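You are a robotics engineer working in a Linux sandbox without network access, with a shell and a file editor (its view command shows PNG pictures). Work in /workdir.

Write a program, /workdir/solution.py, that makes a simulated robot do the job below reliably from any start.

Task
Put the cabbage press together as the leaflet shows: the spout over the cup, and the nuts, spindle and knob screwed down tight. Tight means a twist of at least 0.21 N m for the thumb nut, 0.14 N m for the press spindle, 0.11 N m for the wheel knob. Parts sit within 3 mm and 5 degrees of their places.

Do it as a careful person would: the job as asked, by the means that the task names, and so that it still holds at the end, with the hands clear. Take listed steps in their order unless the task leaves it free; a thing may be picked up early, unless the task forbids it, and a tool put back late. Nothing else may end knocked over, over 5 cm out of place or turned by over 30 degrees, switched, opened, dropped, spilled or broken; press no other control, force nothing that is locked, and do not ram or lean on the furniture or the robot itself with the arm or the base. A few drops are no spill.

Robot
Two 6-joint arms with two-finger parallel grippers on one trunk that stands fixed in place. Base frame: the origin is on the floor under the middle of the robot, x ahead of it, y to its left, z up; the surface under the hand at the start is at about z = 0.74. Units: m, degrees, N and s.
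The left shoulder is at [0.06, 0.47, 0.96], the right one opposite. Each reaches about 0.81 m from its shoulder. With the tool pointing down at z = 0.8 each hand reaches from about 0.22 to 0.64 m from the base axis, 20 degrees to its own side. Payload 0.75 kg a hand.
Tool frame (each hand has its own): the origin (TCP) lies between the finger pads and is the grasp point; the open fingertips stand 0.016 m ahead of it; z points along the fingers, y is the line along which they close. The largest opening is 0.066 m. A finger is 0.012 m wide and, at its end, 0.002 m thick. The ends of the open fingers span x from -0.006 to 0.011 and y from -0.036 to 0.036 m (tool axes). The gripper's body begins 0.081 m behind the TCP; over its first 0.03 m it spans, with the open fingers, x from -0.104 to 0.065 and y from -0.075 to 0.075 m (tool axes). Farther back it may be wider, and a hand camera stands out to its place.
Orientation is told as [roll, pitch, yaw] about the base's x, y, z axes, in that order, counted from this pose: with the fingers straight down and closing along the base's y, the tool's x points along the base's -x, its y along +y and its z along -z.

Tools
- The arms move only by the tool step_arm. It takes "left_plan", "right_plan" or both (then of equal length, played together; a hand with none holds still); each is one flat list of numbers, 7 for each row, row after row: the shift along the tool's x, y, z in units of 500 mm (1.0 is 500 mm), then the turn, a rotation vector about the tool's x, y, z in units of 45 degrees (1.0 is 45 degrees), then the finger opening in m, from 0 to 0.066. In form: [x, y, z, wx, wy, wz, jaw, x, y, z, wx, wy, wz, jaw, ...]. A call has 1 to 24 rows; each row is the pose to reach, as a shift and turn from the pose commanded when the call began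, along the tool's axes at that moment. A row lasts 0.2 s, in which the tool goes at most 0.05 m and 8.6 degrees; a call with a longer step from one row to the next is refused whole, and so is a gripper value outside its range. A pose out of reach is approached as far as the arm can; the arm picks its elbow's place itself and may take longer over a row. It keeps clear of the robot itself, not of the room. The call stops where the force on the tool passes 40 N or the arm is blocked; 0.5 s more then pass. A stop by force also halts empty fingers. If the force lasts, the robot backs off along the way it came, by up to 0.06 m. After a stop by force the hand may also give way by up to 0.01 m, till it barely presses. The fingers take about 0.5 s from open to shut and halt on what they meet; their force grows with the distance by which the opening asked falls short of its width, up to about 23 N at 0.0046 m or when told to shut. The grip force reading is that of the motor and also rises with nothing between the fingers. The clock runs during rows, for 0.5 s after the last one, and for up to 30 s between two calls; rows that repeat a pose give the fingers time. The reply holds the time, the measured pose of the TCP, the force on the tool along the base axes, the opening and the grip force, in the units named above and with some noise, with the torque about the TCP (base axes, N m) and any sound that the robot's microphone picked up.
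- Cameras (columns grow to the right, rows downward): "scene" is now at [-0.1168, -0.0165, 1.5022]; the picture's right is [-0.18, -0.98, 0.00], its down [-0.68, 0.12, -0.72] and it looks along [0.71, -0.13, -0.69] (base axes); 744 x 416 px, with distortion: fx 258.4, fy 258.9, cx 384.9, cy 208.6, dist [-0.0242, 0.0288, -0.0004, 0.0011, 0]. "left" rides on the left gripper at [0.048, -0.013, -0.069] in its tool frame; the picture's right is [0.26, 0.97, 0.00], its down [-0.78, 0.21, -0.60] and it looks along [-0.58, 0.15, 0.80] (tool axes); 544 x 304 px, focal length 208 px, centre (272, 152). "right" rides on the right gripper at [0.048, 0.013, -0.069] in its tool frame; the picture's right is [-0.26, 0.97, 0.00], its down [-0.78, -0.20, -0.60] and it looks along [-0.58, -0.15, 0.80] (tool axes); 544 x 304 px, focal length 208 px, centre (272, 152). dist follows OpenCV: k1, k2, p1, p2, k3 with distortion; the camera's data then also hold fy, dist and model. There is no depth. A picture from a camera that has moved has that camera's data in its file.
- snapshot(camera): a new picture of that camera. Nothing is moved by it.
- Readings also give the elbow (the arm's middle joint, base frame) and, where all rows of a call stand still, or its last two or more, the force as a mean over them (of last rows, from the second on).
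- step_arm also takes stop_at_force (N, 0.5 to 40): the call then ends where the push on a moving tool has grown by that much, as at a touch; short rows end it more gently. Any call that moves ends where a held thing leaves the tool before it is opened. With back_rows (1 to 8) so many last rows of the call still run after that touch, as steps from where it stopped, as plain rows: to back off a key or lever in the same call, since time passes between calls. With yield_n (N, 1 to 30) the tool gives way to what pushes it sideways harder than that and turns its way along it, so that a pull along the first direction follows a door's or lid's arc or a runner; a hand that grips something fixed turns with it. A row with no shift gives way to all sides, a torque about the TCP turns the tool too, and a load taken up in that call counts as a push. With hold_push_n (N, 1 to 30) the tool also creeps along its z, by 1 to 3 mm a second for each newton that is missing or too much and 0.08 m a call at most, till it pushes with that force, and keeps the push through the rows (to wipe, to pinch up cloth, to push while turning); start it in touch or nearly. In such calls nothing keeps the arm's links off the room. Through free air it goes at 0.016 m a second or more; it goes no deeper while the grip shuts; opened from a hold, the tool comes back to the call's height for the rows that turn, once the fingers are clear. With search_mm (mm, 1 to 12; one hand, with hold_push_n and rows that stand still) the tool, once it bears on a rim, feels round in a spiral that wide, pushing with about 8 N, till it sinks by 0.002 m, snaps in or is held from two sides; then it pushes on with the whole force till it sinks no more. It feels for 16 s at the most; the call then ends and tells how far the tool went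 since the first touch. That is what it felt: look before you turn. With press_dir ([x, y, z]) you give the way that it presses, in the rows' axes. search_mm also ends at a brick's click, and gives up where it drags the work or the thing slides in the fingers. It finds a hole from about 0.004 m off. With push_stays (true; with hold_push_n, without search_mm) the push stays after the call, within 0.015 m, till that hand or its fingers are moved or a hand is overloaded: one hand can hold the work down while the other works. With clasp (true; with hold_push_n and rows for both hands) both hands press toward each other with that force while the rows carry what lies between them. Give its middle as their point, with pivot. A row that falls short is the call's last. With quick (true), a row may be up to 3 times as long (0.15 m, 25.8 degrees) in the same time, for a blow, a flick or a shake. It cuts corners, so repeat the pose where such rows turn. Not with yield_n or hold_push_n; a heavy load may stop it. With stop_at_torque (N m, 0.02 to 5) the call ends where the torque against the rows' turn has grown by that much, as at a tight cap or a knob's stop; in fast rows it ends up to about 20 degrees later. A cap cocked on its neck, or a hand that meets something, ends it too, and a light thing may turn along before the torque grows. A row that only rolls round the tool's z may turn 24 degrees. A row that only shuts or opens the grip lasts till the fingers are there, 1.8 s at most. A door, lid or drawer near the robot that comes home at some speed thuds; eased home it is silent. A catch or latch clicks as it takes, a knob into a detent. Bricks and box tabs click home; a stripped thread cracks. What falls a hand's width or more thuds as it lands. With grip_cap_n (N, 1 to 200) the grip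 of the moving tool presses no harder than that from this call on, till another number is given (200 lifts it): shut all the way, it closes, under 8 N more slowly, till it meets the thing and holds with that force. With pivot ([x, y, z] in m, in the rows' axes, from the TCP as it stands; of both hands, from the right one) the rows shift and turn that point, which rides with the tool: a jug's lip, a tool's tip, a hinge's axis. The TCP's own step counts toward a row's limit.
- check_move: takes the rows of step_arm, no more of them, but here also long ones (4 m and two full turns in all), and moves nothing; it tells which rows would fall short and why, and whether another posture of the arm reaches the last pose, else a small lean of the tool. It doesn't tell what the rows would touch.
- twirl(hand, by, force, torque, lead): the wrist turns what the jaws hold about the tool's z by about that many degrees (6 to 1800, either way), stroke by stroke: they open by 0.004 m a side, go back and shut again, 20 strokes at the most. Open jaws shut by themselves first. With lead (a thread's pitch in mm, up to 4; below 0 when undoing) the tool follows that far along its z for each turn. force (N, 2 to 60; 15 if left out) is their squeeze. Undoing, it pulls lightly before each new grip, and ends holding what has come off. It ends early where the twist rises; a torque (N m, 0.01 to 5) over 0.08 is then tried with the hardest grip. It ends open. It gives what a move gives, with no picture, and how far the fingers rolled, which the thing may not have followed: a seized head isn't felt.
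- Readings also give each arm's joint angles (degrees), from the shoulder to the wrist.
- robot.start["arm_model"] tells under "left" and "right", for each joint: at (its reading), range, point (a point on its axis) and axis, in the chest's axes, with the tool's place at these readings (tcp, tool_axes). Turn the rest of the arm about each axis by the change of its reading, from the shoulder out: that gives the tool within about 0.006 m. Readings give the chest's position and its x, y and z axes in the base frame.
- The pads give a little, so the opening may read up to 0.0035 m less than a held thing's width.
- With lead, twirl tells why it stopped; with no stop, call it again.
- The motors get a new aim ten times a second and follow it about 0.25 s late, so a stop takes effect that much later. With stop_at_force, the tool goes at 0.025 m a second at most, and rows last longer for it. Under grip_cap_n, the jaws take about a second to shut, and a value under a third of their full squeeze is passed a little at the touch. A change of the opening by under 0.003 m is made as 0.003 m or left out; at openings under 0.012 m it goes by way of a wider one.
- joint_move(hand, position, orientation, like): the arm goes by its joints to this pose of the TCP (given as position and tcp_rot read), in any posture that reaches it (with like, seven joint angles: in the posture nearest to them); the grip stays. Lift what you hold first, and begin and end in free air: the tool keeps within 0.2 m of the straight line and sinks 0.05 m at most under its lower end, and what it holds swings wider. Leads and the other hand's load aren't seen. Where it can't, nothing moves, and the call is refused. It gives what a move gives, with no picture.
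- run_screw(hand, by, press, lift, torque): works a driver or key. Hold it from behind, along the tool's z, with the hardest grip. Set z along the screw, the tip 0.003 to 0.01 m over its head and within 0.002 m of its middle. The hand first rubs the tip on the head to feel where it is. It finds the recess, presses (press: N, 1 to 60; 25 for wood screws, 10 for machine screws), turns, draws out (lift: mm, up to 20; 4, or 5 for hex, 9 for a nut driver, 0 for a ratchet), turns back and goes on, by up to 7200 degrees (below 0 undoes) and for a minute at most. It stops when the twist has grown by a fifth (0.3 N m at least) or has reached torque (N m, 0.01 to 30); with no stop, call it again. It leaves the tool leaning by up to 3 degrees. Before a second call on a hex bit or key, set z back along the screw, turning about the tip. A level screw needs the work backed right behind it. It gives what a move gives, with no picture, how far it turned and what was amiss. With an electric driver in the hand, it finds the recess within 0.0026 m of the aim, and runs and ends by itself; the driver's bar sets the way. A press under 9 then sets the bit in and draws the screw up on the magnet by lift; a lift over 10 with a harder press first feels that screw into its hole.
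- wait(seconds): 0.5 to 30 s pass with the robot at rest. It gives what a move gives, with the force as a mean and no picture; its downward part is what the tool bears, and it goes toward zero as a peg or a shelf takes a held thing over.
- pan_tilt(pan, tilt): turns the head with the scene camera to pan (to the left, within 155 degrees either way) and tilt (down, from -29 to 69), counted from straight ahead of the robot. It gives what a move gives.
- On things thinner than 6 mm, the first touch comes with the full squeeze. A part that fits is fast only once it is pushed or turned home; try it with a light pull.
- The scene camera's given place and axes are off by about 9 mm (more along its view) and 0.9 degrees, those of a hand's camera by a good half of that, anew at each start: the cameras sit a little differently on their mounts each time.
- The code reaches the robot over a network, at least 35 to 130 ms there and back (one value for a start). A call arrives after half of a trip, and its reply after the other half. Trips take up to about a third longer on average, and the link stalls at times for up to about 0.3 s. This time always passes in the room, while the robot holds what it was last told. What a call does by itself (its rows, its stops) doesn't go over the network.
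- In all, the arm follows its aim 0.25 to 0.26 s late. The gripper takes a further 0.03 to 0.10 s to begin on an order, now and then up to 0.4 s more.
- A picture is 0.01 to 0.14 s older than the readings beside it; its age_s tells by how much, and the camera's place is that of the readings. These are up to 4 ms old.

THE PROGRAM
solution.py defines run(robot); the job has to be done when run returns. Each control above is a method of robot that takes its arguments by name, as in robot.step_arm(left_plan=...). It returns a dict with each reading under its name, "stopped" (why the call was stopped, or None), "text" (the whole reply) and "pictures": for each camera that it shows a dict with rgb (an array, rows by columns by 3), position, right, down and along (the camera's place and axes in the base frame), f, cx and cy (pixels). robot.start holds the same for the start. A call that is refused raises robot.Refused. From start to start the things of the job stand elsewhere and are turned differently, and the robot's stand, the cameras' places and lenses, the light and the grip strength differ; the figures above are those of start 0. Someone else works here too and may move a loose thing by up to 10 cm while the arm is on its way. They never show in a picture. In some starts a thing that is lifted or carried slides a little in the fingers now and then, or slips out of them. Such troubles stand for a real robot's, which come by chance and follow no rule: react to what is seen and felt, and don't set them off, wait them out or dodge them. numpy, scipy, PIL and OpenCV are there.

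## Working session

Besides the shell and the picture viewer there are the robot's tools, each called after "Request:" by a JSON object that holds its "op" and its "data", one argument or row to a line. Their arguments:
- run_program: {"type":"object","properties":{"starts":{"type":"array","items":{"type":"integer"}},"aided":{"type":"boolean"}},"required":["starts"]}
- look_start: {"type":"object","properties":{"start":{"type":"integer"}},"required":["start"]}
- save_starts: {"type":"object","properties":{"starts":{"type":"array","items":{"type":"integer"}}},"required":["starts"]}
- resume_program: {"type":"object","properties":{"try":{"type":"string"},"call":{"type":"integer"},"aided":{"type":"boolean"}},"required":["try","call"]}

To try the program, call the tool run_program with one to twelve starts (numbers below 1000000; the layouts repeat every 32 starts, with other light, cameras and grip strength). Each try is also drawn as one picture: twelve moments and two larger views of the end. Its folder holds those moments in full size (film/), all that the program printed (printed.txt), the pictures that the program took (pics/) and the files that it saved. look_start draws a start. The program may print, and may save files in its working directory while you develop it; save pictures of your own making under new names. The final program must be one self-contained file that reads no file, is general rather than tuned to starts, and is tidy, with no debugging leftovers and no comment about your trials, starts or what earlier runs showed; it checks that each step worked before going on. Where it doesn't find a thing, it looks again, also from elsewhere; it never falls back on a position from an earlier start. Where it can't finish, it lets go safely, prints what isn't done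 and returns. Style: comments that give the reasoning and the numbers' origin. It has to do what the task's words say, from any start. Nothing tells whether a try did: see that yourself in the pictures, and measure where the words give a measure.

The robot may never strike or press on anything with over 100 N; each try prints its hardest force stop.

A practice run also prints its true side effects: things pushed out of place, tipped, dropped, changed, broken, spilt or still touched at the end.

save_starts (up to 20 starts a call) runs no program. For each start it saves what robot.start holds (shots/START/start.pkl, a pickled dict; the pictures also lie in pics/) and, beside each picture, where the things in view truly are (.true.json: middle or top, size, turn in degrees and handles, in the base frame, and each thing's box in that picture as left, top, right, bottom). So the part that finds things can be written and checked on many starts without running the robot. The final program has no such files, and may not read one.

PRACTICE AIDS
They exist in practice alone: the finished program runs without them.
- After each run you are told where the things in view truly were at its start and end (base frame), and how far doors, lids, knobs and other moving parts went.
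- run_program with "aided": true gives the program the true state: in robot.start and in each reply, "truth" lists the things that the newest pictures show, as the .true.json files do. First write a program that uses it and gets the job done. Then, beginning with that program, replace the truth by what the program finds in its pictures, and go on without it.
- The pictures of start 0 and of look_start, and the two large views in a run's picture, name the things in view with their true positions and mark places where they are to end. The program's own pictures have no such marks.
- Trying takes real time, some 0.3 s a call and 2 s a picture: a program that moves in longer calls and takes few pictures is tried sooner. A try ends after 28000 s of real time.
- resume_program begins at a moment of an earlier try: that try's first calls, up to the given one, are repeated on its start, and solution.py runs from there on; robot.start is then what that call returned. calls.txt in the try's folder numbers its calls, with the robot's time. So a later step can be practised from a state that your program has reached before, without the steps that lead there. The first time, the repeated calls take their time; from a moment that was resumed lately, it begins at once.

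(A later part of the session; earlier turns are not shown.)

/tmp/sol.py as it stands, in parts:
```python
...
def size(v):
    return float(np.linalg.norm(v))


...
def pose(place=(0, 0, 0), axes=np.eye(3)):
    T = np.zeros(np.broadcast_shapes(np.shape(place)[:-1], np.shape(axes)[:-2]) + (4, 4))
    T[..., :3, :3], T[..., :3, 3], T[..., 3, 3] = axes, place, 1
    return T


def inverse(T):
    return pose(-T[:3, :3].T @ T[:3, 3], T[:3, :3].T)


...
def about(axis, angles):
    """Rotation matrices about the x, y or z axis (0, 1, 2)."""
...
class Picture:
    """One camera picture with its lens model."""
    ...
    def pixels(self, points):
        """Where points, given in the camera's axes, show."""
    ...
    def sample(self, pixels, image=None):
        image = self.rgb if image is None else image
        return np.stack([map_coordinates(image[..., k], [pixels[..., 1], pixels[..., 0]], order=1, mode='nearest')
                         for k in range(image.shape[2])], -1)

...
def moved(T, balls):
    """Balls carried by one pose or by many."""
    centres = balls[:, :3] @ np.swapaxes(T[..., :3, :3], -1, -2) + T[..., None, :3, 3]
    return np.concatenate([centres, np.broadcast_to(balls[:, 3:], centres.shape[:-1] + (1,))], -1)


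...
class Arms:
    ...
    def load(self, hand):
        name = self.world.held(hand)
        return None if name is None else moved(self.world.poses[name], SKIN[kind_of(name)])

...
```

```bash
cd /workdir; cat src/g3_bench.py
```

```text
from g2_plans import *

# ----------------------------------------------------------------------------
# Where the press stands while it is built. A nut can be spun only with the fingers upright, and no arm
# reaches far like that. So the press is slid toward the robot, and back to its place at the end;
# parts that lie in its way are laid aside first.
# ----------------------------------------------------------------------------

# In the leaflet's order: where a part's foot comes to rest, in mm from the pedestal's foot; the yaws that
# it may have there, in degrees (None: any); how many mm above that it meets its guide; and how far from
# a shoulder, in m, the hand can still put it there. A screw comes to rest on the start of its thread.
Seat = namedtuple('Seat', 'place yaws entry reach')
SEATS = {'cup': Seat((-77.5, 0, 13.8), None, 4.5, 0.71), 'pan': Seat((0, 0, 40), (180,), 6, 0.72),
         'basket': Seat((0, 0, 50), None, 5, 0.72), 'plunger': Seat((0, 0, 55), None, 57, 0.67),
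         'sleeve right': Seat((0, -ROD_Y, 14), None, 153, 0.705), 'sleeve left': Seat((0, ROD_Y, 14), None, 153, 0.705),
         'beam': Seat((0, 0, 135), (90, -90), 32, 0.68),
         'nut left': Seat((0, ROD_Y, 158), None, 9, 0.70), 'nut right': Seat((0, -ROD_Y, 158), None, 9, 0.70),
         'spindle': Seat((0, 0, 151), None, 0, 0.70), 'wheel': Seat((0, 0, 176), None, 26, 0.68),
         'knob': Seat((0, 0, 198.5), None, 4, 0.70)}
HOVER = 0.025                            # a part arrives this far over its guide
UPRIGHT_REACH = dict(nut=0.563, spindle=0.563, knob=0.552)       # by the arm's lengths, less 1 cm
POST_REACH = 0.77                        # for the nearly level hand that holds a rod
POST_OPENING = 0.036
# The prices of sliding the press once, and of laying a part aside: more where it may tip, roll or swing.
SLIDE = 1.0
RELAY = dict(dict.fromkeys(HOLDS, 1.8), nut=1.2, knob=1.2, beam=2.5, spindle=2.0, sleeve=8.0, board=np.inf, leaflet=np.inf)
Action = namedtuple('Action', 'what name how')
NEAR_HOME = 0.03                         # the task allows 5 cm


def first_of(options):
    return next((option for option in options if option), None)


def seats(name, base):
    seat = SEATS[name]
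    return base @ np.array([pose(np.multiply(seat.place, MM), about(2, yaw * DEG)) for yaw in seat.yaws or range(0, 360, 15)])


def seat_stop(world, name, others=None):
    others = others or standing_parts(world, name)
    return Stop(world, name, seats(name, others['base']), SEATS[name].entry * MM + HOVER, others=others)


def loose_parts(world):
    return [name for name in standing_parts(world, 'base') if world.parents[name] is None]


def post_of(hand, base):
    return carry(base, np.array([0, ROD_Y * MM if hand == 'left' else -ROD_Y * MM, 0]))


def off_plate(points):
    """How far points, given in the base's frame, lie beside its plate; below 0 they are over it."""
    plate = SHAPES['base'][0]
    out = np.maximum(plate.low[:2] - points[..., :2], points[..., :2] - plate.high[:2])
    return np.linalg.norm(np.maximum(out, 0), axis=-1) + np.minimum(out.max(-1), 0)


def restings(name, T):
    """The poses over the origin in which a part that now has pose T may be laid on the table, the better first.

    A long part that lies stays so; a squat one that is upside down is righted by way of its side.
    """
    kind = kind_of(name)
    if kind not in ON_SIDE or lean_of(T) < 20 * DEG:
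        return [standing(0, 0)]
    return [standing(0, 0)] * (kind in SQUAT and bool(lean_of(T) < 130 * DEG)) + [lying(kind, ON_SIDE[kind])]


class Bench:
    """The part of the table that the kit lies on; front is the x of the table's near edge."""

    def __init__(self, world, front):
        self.world, self.home, self.relays = world, world.at('base'), dict.fromkeys(SEATS, 0)
        self.barred, self.stuck, self.unfit = [], set(), []        # places, parts and (part, place) that proved no good
        kit = np.vstack([self.skin(name) for name in standing_parts(world, 'leaflet')])
        self.low, self.high = np.array([front, kit[:, 1].min()]), kit[:, :2].max(0)

    def skin(self, name):
        return moved(self.world.at(name), SKIN[kind_of(name)])[:, :3]

    def places(self):
        """Where the pedestal might stand, with the plate all on the table; the first is where it does."""
        xs = np.arange(self.low[0] + 0.118, self.home[0, 3] + NEAR_HOME, 0.01)
        grid = np.array([(x, y, TABLE) for x in xs for y in np.arange(-0.16, 0.2, 0.01)])
        held = np.all([range_to(hand, grid + post_of(hand, self.home) - self.home[:3, 3]) < POST_REACH for hand in HANDS], 0)
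        for place in [self.world.at('base')[:3, 3], *self.barred]:
            held &= np.linalg.norm(grid - place, axis=1) > 0.016
        return np.vstack([self.world.at('base')[:3, 3], grid[held]])

    def in_way(self, name, places, margin=0.014):
        """Whether the plate comes too near to a part on its way to each of the places."""
        base, skin = self.world.at('base'), self.skin(name)
        outline = carry(inverse(base), np.c_[cv2.convexHull(skin[:, :2].astype(np.float32))[:, 0]] @ np.eye(2, 3))
        outline = np.vstack([np.linspace(a, b, 6) for a, b in zip(outline, np.roll(outline, 1, 0))])
        shifts = (places - base[:3, 3]) @ base[:3, :3]
        gap = np.min([off_plate(outline - share * shifts[:, None]).min(1) for share in np.linspace(0.1, 1, 7)], 0)
        return gap < min(margin, off_plate(outline).min() - 2 * MM)

    def efforts(self, name, places):
        """The price of building a part in with the press at each place: from where it lies, and once laid aside."""
        points, reach = places + self.home[:3, :3] @ np.multiply(SEATS[name].place, MM), SEATS[name].reach
        slack = np.where(np.arange(len(places)) == 0, 0.008, 0)        # the press ends a little off the place aimed at
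        far = np.array([range_to(hand, points) for hand in HANDS]) - slack
        price = np.where(far < reach, 1.8 * np.clip(1 - (reach - far) / 0.1, 0, 1) ** 3, np.inf)
        if kind_of(name) in UPRIGHT_REACH:
            price = price + np.where(far.min(0) < UPRIGHT_REACH[kind_of(name)], 0, np.inf)
        for place in (place for part, place in self.unfit if part == name):
            price[:, np.linalg.norm(places - place, axis=1) < 0.03 - slack] = np.inf
        ranges = np.array([range_to(hand, self.world.at(name)[:3, 3]) for hand in HANDS])
        beyond = ranges > max(0.72, ranges.min())        # such a hand gets the part only by way of the other one
        return (price + RELAY[kind_of(name)] * beyond[:, None]).min(0), price.min(0)

    def plan(self, names):
        """The cheapest places for the press while these parts go in, one for each: (price, places).

        A state of the search is the place and the set of parts laid aside so far.
        """
        places, loose = self.places(), loose_parts(self.world)
        hits = np.array([self.in_way(name, places) for name in loose])
        blockers = [frozenset(name for name, hit in zip(loose, column) if hit) for column in hits.T]
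        states = {(0, frozenset()): (0.0, [])}
        for k, name in enumerate(names):
            direct, relayed = self.efforts(name, places)
            cheapest = {aside: (price, way) for (_, aside), (price, way) in sorted(states.items(), key=lambda s: -s[1][0])}
            options = list(states.items())
            for aside, (price, way) in cheapest.items():
                for p in np.flatnonzero(np.isfinite(relayed[1:])) + 1:
                    more = blockers[p].difference(names[:k], aside)
                    toll = SLIDE + 2 * size(places[p] - places[way[-1] if way else 0]) + sum(RELAY[kind_of(n)] for n in more)
                    if more & self.stuck:                # later on there may be room for it
                        toll += 3 if way else np.inf
                    options.append(((p, aside | more), (price + toll, way)))
            states = {}
            for (p, aside), (price, way) in options:
                price += (relayed if name in aside else direct)[p]
                if price < states.get((p, aside), (np.inf,))[0]:
                    states[p, aside] = price, way + [p]
        away = np.linalg.norm(places - self.home[:3, 3], axis=1) > NEAR_HOME
        price, way = min(((price + SLIDE * away[p], way) for (p, _), (price, way) in states.items()), default=(np.inf, []))
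        return price, [None if p == 0 else pose(places[p], self.home[:3, :3]) for p in way]

    def hold(self, hand, goal):
        """How a hand holds its rod, low down, while the press slides to a goal: its poses, and the loose parts in its way."""
        world, start = self.world, self.world.at('base')
        path = np.linspace(post_of(hand, start), post_of(hand, goal), 5)
        aside, tilt, height = (a.reshape(-1, 1) for a in np.meshgrid(
            np.arange(-40, 41, 10) * DEG, np.arange(45, 86, 5) * DEG, np.arange(50, 91, 10) * MM))
        axes = aimed(heading_to(hand, path) + aside, tilt)
        T = pose(path + height[..., None] * EZ - 2 * MM * axes[..., 2], axes)
        T = np.concatenate([T[:, :1] @ pose(-BACK_OFF * EZ), T, T[:, -1:] @ pose(-BACK_OFF * EZ)], 1)
        cost = 0.3 * strain(hand, T).max(1) + ((height[:, 0] - 0.05) / 0.04) ** 2        # a high grip would tip the press
        cost += 1.5 * (1 - (axes[:, 2, :, 1] @ unit(path[-1] - path[0])) ** 2)          # pulled along the pads, a rod may slip out
        parts = standing_parts(world)
        press = Room(world, hand, {name: parts.pop(name) for name in list(parts) if 'base' in (name, world.parents[name])})
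        best = np.inf, None, []
        for k in np.argsort(cost):
            if cost[k] >= best[0]:
                break
            balls = arm_cloud(hand, joints_for(hand, T[k])[0], POST_OPENING)
            gap = press.gaps(balls - np.c_[path[[0, 0, 1, 2, 3, 4, 4]] - path[0], np.zeros(7)][:, None]).min()
            if gap > 3 * MM:
                near = [name for name in parts if Room(world, hand, {name: parts[name]}, floor=False).gaps(balls).min() < 8 * MM]
                price = cost[k] + np.exp(-gap / (4 * MM)) + sum(np.inf if name in self.stuck else RELAY[kind_of(name)] for name in near)
                best = min(best, (price, T[k, 1:-1], near), key=lambda option: option[0])
        return best[1:]

    def aside_stop(self, name, bases, rest):
        """The free spots for a part, clear of the plate wherever it is going to stand; rest is its pose at the origin."""
        world, kind, here = self.world, kind_of(name), self.world.at(name)
        middle = middle_of(name, rest) * [1, 1, 0]
        first, near = self.low + 0.045, np.arange(-0.06, 0.061, 0.015)        # the middle stays well inside the table's edges
        spots = [(x, y) for x in np.arange(first[0], self.high[0], 0.03) for y in np.arange(first[1], self.high[1], 0.03)]
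        spots += [spot for spot in carry(here, MIDDLE[kind])[:2] + [(x, y) for x in near for y in near] if (spot > first).all()]
        poses = np.array([pose((*spot, 0), about(2, yaw_of(here) + turn * DEG)) @ shifted(rest, -middle)
                          for spot in spots for turn in range(0, 360, 30)])
        balls = moved(poses, SKIN[kind][::1 + len(SKIN[kind]) // 60])
        gap = np.minimum(Room(world, None, standing_parts(world, name), floor=False).gaps(balls), balls[..., 0].min(1) - self.low[0])
        gap = np.minimum(gap, 0.02 + (self.high - balls[..., :2]).min((1, 2)))
        for a, b in zip(bases, bases[1:]):
            for share in np.linspace(0, 1, 5):
                gap = np.minimum(gap, off_plate(carry(inverse(nudged(a, share * step_between(a, b))), balls[..., :3])).min(1) - 5 * MM)
        prices = 1.5 * np.linalg.norm(poses[:, :2, 3] - here[:2, 3], axis=1) + 3 * np.exp(-gap / 0.012)
        return Stop(world, name, poses[gap > 0.016], prices=prices[gap > 0.016])

    def foreseen(self, name, later):
        """The other parts' poses when this one's turn comes; later tells where the press stands for each, in order."""
        world, base, others = self.world, later[name], standing_parts(self.world, name)
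        others.update({other: base @ world.poses[other] for other in others if world.parents[other] == 'base'}, base=base)
        others.update({other: seats(other, base)[0] for other in list(later)[:list(later).index(name)]})
        return others

    def hemmed_in(self, name, later, gone=None):
        """Whether no hand will get at the part when its turn comes, even with another one gone."""
        others = {other: T for other, T in self.foreseen(name, later).items() if other != gone}
        stop = Stop(self.world, name, self.world.at(name), others=others)
        return best_move(stop, stop) is None

    def covers(self, name):
        """Whether the part lies on another one, which would lift it along."""
        room = Room(self.world, None, {name: self.world.at(name)}, floor=False)
        return any(room.gaps(moved(shifted(self.world.at(other), height * EZ), SKIN[kind_of(other)] * [1, 1, 1, 0])) < -1 * MM
                   for other in loose_parts(self.world) if other != name and other in SEATS for height in (0.008, 0.015, 0.022))

    def relay(self, name, later, needed, via=(), desperate=False):
        """The action that lays a part aside where it can be taken up well for its seat, or None.

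        Unless the relay is needed for that, any free spot does in the end. The press may first go via other poses.
        """
        bases = [self.world.at('base'), *via, *islice(later.values(), list(later).index(name) + 1)]
        stops = (self.aside_stop(name, bases, rest) for rest in restings(name, self.world.at(name)) if self.relays[name] < 5)
        return first_of(self.relay_to(spots, self.foreseen(name, later), needed, desperate) for spots in stops if len(spots.poses))

    def relay_to(self, spots, others, needed, desperate):
        world, name = self.world, spots.name
        grips, seat, onward = GRIPS[kind_of(name)], seat_stop(world, name, others), np.inf
        for hand in HANDS:
            second = seat.strains(hand, grips.poses) + grips.prices
            usable = np.flatnonzero(np.isfinite(second.min(0)) & (grips.prices < MAKESHIFT))
            second = [second[:, j].min() + seat.crowding(hand, second[:, j].argmin(), grips.poses[j], grips.widths[j]) for j in usable]
            onward = np.minimum(onward, (spots.strains(hand, grips.poses[usable]) + second).min(1, initial=np.inf))
        spots.prices += onward if needed else np.minimum(onward, 8)
        source, options = Stop(world, name, world.at(name)), []
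        for _ in range(6):
            move = best_move(source, spots, desperate)
            if move is None:
                break
            after = best_move(Stop(world, name, move.goal, others=others), seat)
            options.append((min(after.cost if after else np.inf, 2 * MAKESHIFT), move))
            if options[-1][0] < MAKESHIFT:
                break
            spots.prices[np.linalg.norm(spots.poses[:, :3, 3] - move.goal[:3, 3], axis=1) < 0.04] = np.inf
        cost, move = min(options, key=lambda option: option[0], default=(np.inf, None))
        return Action('relay', name, move) if move and (cost < 2 * MAKESHIFT or not needed) else None

    def toward(self, goal, later):
        """The next action in sliding the press to a goal, or None if that proves no good."""
        here = self.world.at('base')
        way = step_between(here, goal)
        for share in (1, 0.6, 0.35) if size(way[:3]) > 0.1 else (1,):        # one grip may not serve for a long way
            stage = nudged(here, share * way)
            holds = {hand: self.hold(hand, stage) for hand in HANDS}
            held = all(poses is not None for poses, _ in holds.values())
            if held:
                break
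        blockers = [name for name in loose_parts(self.world) if self.in_way(name, goal[None, :3, 3])[0]]
        blockers += [name for _, near in holds.values() for name in near]
        if not held or set(blockers) - set(later):
            self.barred.append(goal[:3, 3])
            return None
        if not blockers:
            return Action('slide', 'base', (stage, {hand: poses for hand, (poses, _) in holds.items()}))
        action = first_of(self.relay(name, later, False, [goal]) for name in blockers)
        if action is None:
            self.stuck.update(blockers)
        return action

    def detour(self, name, later):
        """The next action in sliding the press to where it leaves a hand room to take a part, or None."""
        places, tried = self.places()[1:], []
        prices = 2 * np.linalg.norm(places - self.world.at('base')[:3, 3], axis=1)
        prices += sum(np.where(self.in_way(other, places), RELAY[kind_of(other)], 0) for other in loose_parts(self.world))
        for place in places[np.argsort(prices)[:np.isfinite(prices).sum()]]:
            if all(size(place - other) > 0.03 for other in [self.world.at('base')[:3, 3], *tried]):
                tried.append(place)
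                goal = pose(place, self.home[:3, :3])
                action = None if self.hemmed_in(name, {name: goal}) else self.toward(goal, later)
                if action:
                    return action
        return None

    def make_room(self, name, later):
        """The action that takes away a neighbour which keeps the hands from a part, or None."""
        near = [other for other in later if other != name and size((self.world.at(other) - self.world.at(name))[:2, 3]) < 0.22]
        return first_of(self.relay(other, later, False) for other in near if not self.hemmed_in(name, later, other))

    def rescue(self, later):
        """The action that gets a part out of a bad place while it can still be done, or None."""
        places = np.array([base[:3, 3] for base in later.values()])
        for k, name in enumerate(later):
            action = kind_of(name) in ON_SIDE and self.covers(name) and self.relay(name, later, False)
            if not action and not self.in_way(name, places[:k + 1]).any() and self.hemmed_in(name, later):
                action = self.relay(name, later, True)
                if not action and k == 0:
                    action = self.make_room(name, later) or self.detour(name, later) or self.relay(name, later, False, desperate=True)
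            if action:
                return action
        return None

    def refusals(self, name):
        return sum(part == name for part, _ in self.unfit)

    def put(self, name, later):
        """The action that puts a part in, or first lays it where it is easier to take; else None."""
        move = best_move(Stop(self.world, name, self.world.at(name)), seat_stop(self.world, name))
        awkward = move is None or move.cost > MAKESHIFT and not self.relays[name]
        if kind_of(name) == 'sleeve' and lean_of(self.world.at(name)) < 20 * DEG:        # off its peg it topples easily
            awkward = move is None and self.refusals(name) >= 2
        return awkward and self.relay(name, later, True) or move and Action('put', name, move)

    def choose_twin(self, name):
        """A fallen part fits several poses alike; take it to lie in the one from which it is moved on most easily."""
        world, T = self.world, self.world.at(name)
        if kind_of(name) == 'sleeve' and lean_of(T) > 20 * DEG:
            twins, target = [T, end_for_end(T, MIDDLE['sleeve'][2])], seat_stop(world, name)
        elif kind_of(name) in SQUAT and lean_of(T) > 130 * DEG:
            twins = T @ pose(axes=about(2, np.arange(0, 180, 30) * DEG))
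            target = self.aside_stop(name, [world.at('base')] * 2, *restings(name, T))
        else:
            return
        moves = [best_move(Stop(world, name, twin), target) if len(target.poses) else None for twin in twins]
        world.recast(name, twins[np.argmin([move.cost if move else np.inf for move in moves])])

    def next_action(self, names):
        """What to do next so that these parts get into the press: a slide, a relay or the putting in of the first."""
        here, self.barred, self.stuck = self.world.at('base'), [], set()
        for name in names:
            self.choose_twin(name)
        swapped = [{'nut left': 'nut right', 'nut right': 'nut left'}.get(name, name) for name in names]
        orders = [names, swapped] if {*names} == {*swapped} else [names]
        for _ in range(20):
            (_, way), order = min(((self.plan(order), order) for order in orders), key=lambda option: option[0][0])
            if not way:
                break
            name, later = order[0], {name: here if T is None else T for name, T in zip(order, way)}
            action = self.rescue(later) or (self.put(name, later) if way[0] is None else self.toward(way[0], later))
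            if action:
                return action
            if way[0] is None:
                if self.refusals(name) >= 3:
                    break
                self.unfit.append((name, here[:3, 3]))
        return None

    def way_home(self, names):
        """The next action in taking the press back, as near as it can go, if need be round a corner; these parts are still loose."""
        here, self.stuck = self.world.at('base'), set()
        away = here[:3, 3] - self.home[:3, 3]
        offsets = [short * about(2, aside * DEG) @ unit(away) for aside in (0, 50, -50, 100, -100) for short in (0.01, 0.02, NEAR_HOME)]
        offsets += [corner for corner in (away * EX, away * EY) if size(away - corner) > 0.02]
        return first_of(self.toward(shifted(self.home, offset), dict.fromkeys(names, here)) for offset in offsets)
```

```bash
cd /workdir; cat src/k_screws.py; sed -n 1,75p src/a_geometry.py | grep -n "^def \|^[A-Z]" ; grep -n "def standing" -A4 src/*.py; grep -n "def heading_to" -A6 src/*.py; cat dev/ed.py
```

```text
from j_skills import *

# ----------------------------------------------------------------------------
# Screwing down, by strokes of the wrist's roll with the fingers upright on the part's axis.
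# ----------------------------------------------------------------------------

# Pitch and length of each thread in mm, from the parts' descent, and the task's twist in N m.
Thread = namedtuple('Thread', 'pitch length tight')
THREADS = dict(nut=Thread(1.25, 7, 0.21), spindle=Thread(6, 30, 0.14), knob=Thread(1.25, 7.5, 0.11))
STROKE = 158 * DEG                       # to either side of the roll's middle
SEATED = 4 * MM                          # a screw that is seen this near to its thread's end may be at it
LOADED = 0.07                            # a twist above this, in N m, is more than the reading's scatter


def upright(hand, point, roll=0.0):
    """The pose with the fingers straight down at a point and the wrist's roll at that angle."""
    return pose(point, aimed(heading_to(hand, point), 0, roll))


def rolled(T, angle, pitch=0.0):
    """The rows that roll the tool from a pose, 23.5 degrees at a time, and follow a thread."""
    count = int(np.ceil(abs(angle) / (23.5 * DEG)))
    return [T @ pose(EZ * pitch * MM * part / (2 * np.pi), about(2, part)) for part in angle * np.arange(1, count + 1) / count]


class Screwing:
    """One part being screwed down by one hand."""

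    def __init__(self, arms, eyes, name):
        self.arms, self.eyes, self.world, self.name = arms, eyes, arms.world, name
        self.thread, self.hold = THREADS[kind_of(name)], HOLDS[kind_of(name)][0]
        self.seat = pose((SEATS[name].place - self.thread.length * EZ) * MM)
        self.hand = min(HANDS, key=lambda hand: range_to(hand, self.world.at(name)[:3, 3]))
        self.width = self.hold.width * MM
        self.frictions = [0.14]          # what the roll reads while it turns freely, in N m
        self.wary = 0                    # short steps still to be made after a stop by torque
        self.best, self.slips = 0, 0     # the highest twist at the thread's end; how often the fingers slipped there

    def twist(self):
        return self.arms.reading[self.hand + '_moment'][2] - np.median(self.frictions)

    def roll(self):
        return self.world.joints[self.hand][5]

    def to_go(self):
        return (self.world.at(self.name) - self.world.at('base') @ self.seat)[2, 3]

    def grip_pose(self):
        """Over the thread's axis, with the wrist wound back and the fingertips clear of what the part comes down on."""
        place = (self.world.at('base') @ self.seat)[:3, 3] + EZ * max(self.to_go() + (self.hold.height + self.hold.ahead) * MM, 21 * MM)
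        return upright(self.hand, place, self.world.offsets[self.hand][5] - STROKE)

    def turn_by(self, angle, press, **options):
        """Roll the wrist; True if the rising twist stopped it."""
        arms, hand, before = self.arms, self.hand, self.roll()
        start = arms.aim[hand] @ pose(press * EZ)
        stopped = arms.play({hand: [start] * (press > 0) + rolled(start, angle, self.thread.pitch)}, **options)
        note('   ROLL', round(angle / DEG), 'at', round(self.roll() / DEG), 'M', arms.reading[hand + '_moment'][2], round(self.twist(), 2), (stopped or '')[:60])  #dev
        if stopped and 'torque' not in stopped and not (self.best > LOADED and 'left the tool' in stopped):
            raise Trouble(f'turning the {self.name}: {stopped}')
        sunk = (self.roll() - before) / (2 * np.pi) * self.thread.pitch
        self.world.loosen(self.name, doubt(np.array([0, 0, 0.4 * sunk]), 0), -sunk * MM * np.eye(6)[2])
        return bool(stopped)

    def stroke(self):
        """Grip and turn as far as the wrist goes, or till the twist suffices or the fingers slip."""
        arms, world, hand = self.arms, self.world, self.hand
        wanted = 1.6 * self.thread.tight + 0.06      # friction grows with the load, and the reading scatters
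        arms.settle(hand, self.grip_pose(), across=1.5 * MM, upward=2 * MM, tries=3)
        arms.grip(hand, 0)
        if abs(world.opening[hand] - self.width) > 4 * MM:
            raise Trouble(f'the grip on the {self.name} is {world.opening[hand] / MM:.0f} mm wide')
        press, twist, loaded = 2 * MM, 0, []     # a slight push keeps the part on its thread
        while self.roll() < STROKE - 2 * DEG and self.best < wanted:
            # A stop by torque may fail to come, and fingers that slip for long walk off the part. So the last
            # millimetres go in short steps, as do those after such a stop, with a reading at rest after each.
            free, room = (self.to_go() / MM - 1.5) / self.thread.pitch * 2 * np.pi, STROKE - self.roll()
            easy = twist < LOADED and self.best < 2 * LOADED
            if not loaded:
                place = world.at(hand)[:2, 3]
            if free > 30 * DEG and easy and self.wary <= 0:
                self.wary, press = 3 * self.turn_by(min(free, room), press, stop_at_torque=0.05), 0
                if self.wary:
                    continue
            else:
                step = 20 if easy and self.wary < 3 else np.clip((wanted - twist) / 0.02, 3, 8)
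                self.turn_by(min(step * DEG, room), press)
                self.wary, press = self.wary - 1, 0
            twist = self.twist()
            if abs(twist) < LOADED and self.best < 2 * LOADED:
                self.frictions.append(arms.reading[hand + '_moment'][2])
            self.best = max(self.best, twist) if self.to_go() < SEATED else 0
            loaded = loaded + [twist] if twist > LOADED or max(loaded, default=0) > 2 * LOADED else []
            walked = size(world.at(hand)[:2, 3] - place) > 3 * MM or world.opening[hand] < self.width - 4 * MM
            if loaded and (walked or len(loaded) >= 10 or twist < max(loaded) - 0.12):
                self.slips += self.best > 2 * LOADED
                return

    def tight(self):
        """Fingers that slip give no more; then the twist counts with less of a margin, after three slips with none."""
        margin = (0.12, 0.06, 0.04, -0.04)[min(self.slips, 3)]
        return self.best >= self.thread.tight + margin and self.to_go() < SEATED

    def run(self):
        arms, world, hand = self.arms, self.world, self.hand
        arms.travel(OTHER[hand], PARK[OTHER[hand]])          # the camera's bracket sweeps a wide circle
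        arms.jaw[hand] = self.width + 17 * MM
        arms.travel(hand, shifted(self.grip_pose(), 0.03 * EZ))
        for _ in range(int(self.thread.length / self.thread.pitch * np.pi / STROKE) + 7):
            self.eyes.look(hand, 'base', 'beam', self.name)
            self.stroke()
            note('   LEFT', self.name, round(self.to_go() / MM, 1), 'best', round(self.best, 2), 'slips', self.slips); truth_of(kind_of(self.name))  #dev
            arms.grip(hand, self.width + 17 * MM)
            arms.regain_aim(hand)
            if self.tight():
                break
            back = -STROKE - self.roll()
            over = arms.straight(hand, self.grip_pose() @ pose(axes=about(2, -back)), 0.02)
            if arms.play({hand: over + rolled(over[-1], back)}):
                raise Trouble(f'the {hand} wrist was stopped while it wound back')
        arms.glide(hand, shifted(world.at(hand), 0.04 * EZ), free=True)
        if not self.tight():
            raise Trouble(f'the {self.name} did not get tight')
        if self.best < self.thread.tight:
            print(f'The fingers slip on the {self.name} at about {self.best:.2f} N m; it may not be quite tight.')
15:MM = 0.001
16:DEG = np.pi / 180
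17:EX, EY, EZ = np.eye(3)
18:TABLE = 0.74                             # height of the work surface, from the task
21:def unit(v):
25:def size(v):
29:def wrap(angle):
33:def turn(vector):
38:def turn_of(matrix):
42:def pose(place=(0, 0, 0), axes=np.eye(3)):
48:def inverse(T):
52:def carry(T, points):
56:def nudged(T, step):
61:def shifted(T, shift):
65:def step_between(A, B):
70:def passed_on(A, B):
src/a_geometry.py:87:def standing(x, y, yaw=0.0, z=TABLE):
src/a_geometry.py-88-    return pose((x, y, z), turn(yaw * EZ))
src/a_geometry.py-89-
src/a_geometry.py-90-
src/a_geometry.py-91-def yaw_of(T):
--
src/g_room.py:28:def standing_parts(world, *but):
src/g_room.py-29-    return {name: world.at(name) for name in world.parts() if world.parents[name] not in HANDS and name not in but}
src/g_room.py-30-
src/g_room.py-31-
src/g_room.py-32-class Room:
src/b_chain.py:34:def heading_to(hand, point):
src/b_chain.py-35-    way = point - SHOULDER[hand]
src/b_chain.py-36-    return np.arctan2(way[..., 1], way[..., 0])
src/b_chain.py-37-
src/b_chain.py-38-
src/b_chain.py-39-def range_to(hand, point):
src/b_chain.py-40-    return np.linalg.norm(point[..., :2] - SHOULDER[hand][:2], axis=-1)
def edit(p,*pairs):
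    s=open(p).read()
    for a,b in pairs:
        assert s.count(a)==1,(p,a,s.count(a)); s=s.replace(a,b)
    open(p,'w').write(s)
def between(p,a,b,new):
    s=open(p).read(); i=s.index(a); j=s.index(b,i) if b else len(s); open(p,'w').write(s[:i]+new+s[j:])
```

```bash
cd /workdir/dev; cat > spfront3.py <<'E'
import sys; from show import *
D=pickle.load(open('/tmp/spfront.pkl','rb')); MOUTH=np.array([80,0,12.7])*MM
for d in D:
    picture=Picture(d['shot']); T=inverse(d['C'])@d['T']
    yaws,lifts=(a.ravel() for a in np.meshgrid(np.arange(-40,40.1,.25)*DEG,np.array([-1,0,1])*MM))
    ring=about(0,np.arange(0,360,30)*DEG)@EY
    spots=MOUTH+np.vstack([2*MM*ring,4.5*MM*ring])
    P=moved(T@pose(np.outer(lifts,EZ),about(2,yaws)),np.c_[spots,np.zeros(24)])[...,:3]
    light=np.log(picture.sample(picture.pixels(P)).mean(-1)+.06)
    c=np.percentile(light[:,12:],30,axis=1)-light[:,:12].mean(1); b=c.argmax()
    far=np.abs(yaws-yaws[b])>5*DEG
    print(d['run'],d['k'],round(size(d['e']),2),'yaw',round(yaws[b]/DEG,1),'lift',lifts[b]/MM,'c',round(c[b],2),'second',round(c[far].max(),2))
E
python3 spfront3.py
```

```text
054_start103 45 0.17 yaw 0.5 lift 0.0 c 1.35 second 0.04
055_start130 204 0.2 yaw 0.2 lift 0.0 c 1.39 second 0.68
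057_start178 316 0.26 yaw 23.8 lift 1.0 c 0.13 second 0.03
057_start178 376 0.22 yaw 0.2 lift 1.0 c 1.01 second 0.33
057_start178 444 0.26 yaw 0.5 lift 1.0 c 0.74 second 0.13
057_start178 446 0.24 yaw 0.0 lift 1.0 c 0.88 second 0.53
057_start180 241 0.19 yaw 0.5 lift -1.0 c 1.8 second 0.85
057_start180 243 0.18 yaw 0.8 lift -1.0 c 1.67 second 0.18
057_start180 250 0.18 yaw 0.5 lift 0.0 c 1.71 second 0.77
057_start180 254 0.2 yaw 0.2 lift -1.0 c 1.3 second 0.28
057_start181 86 0.24 yaw 0.8 lift 0.0 c 1.46 second 0.2
058_start184 100 0.24 yaw -0.5 lift 1.0 c 0.97 second 0.0
059_start222 210 0.25 yaw 0.5 lift 1.0 c 1.51 second 0.22
059_start227 87 0.26 yaw -0.5 lift 1.0 c 0.69 second 0.03
```

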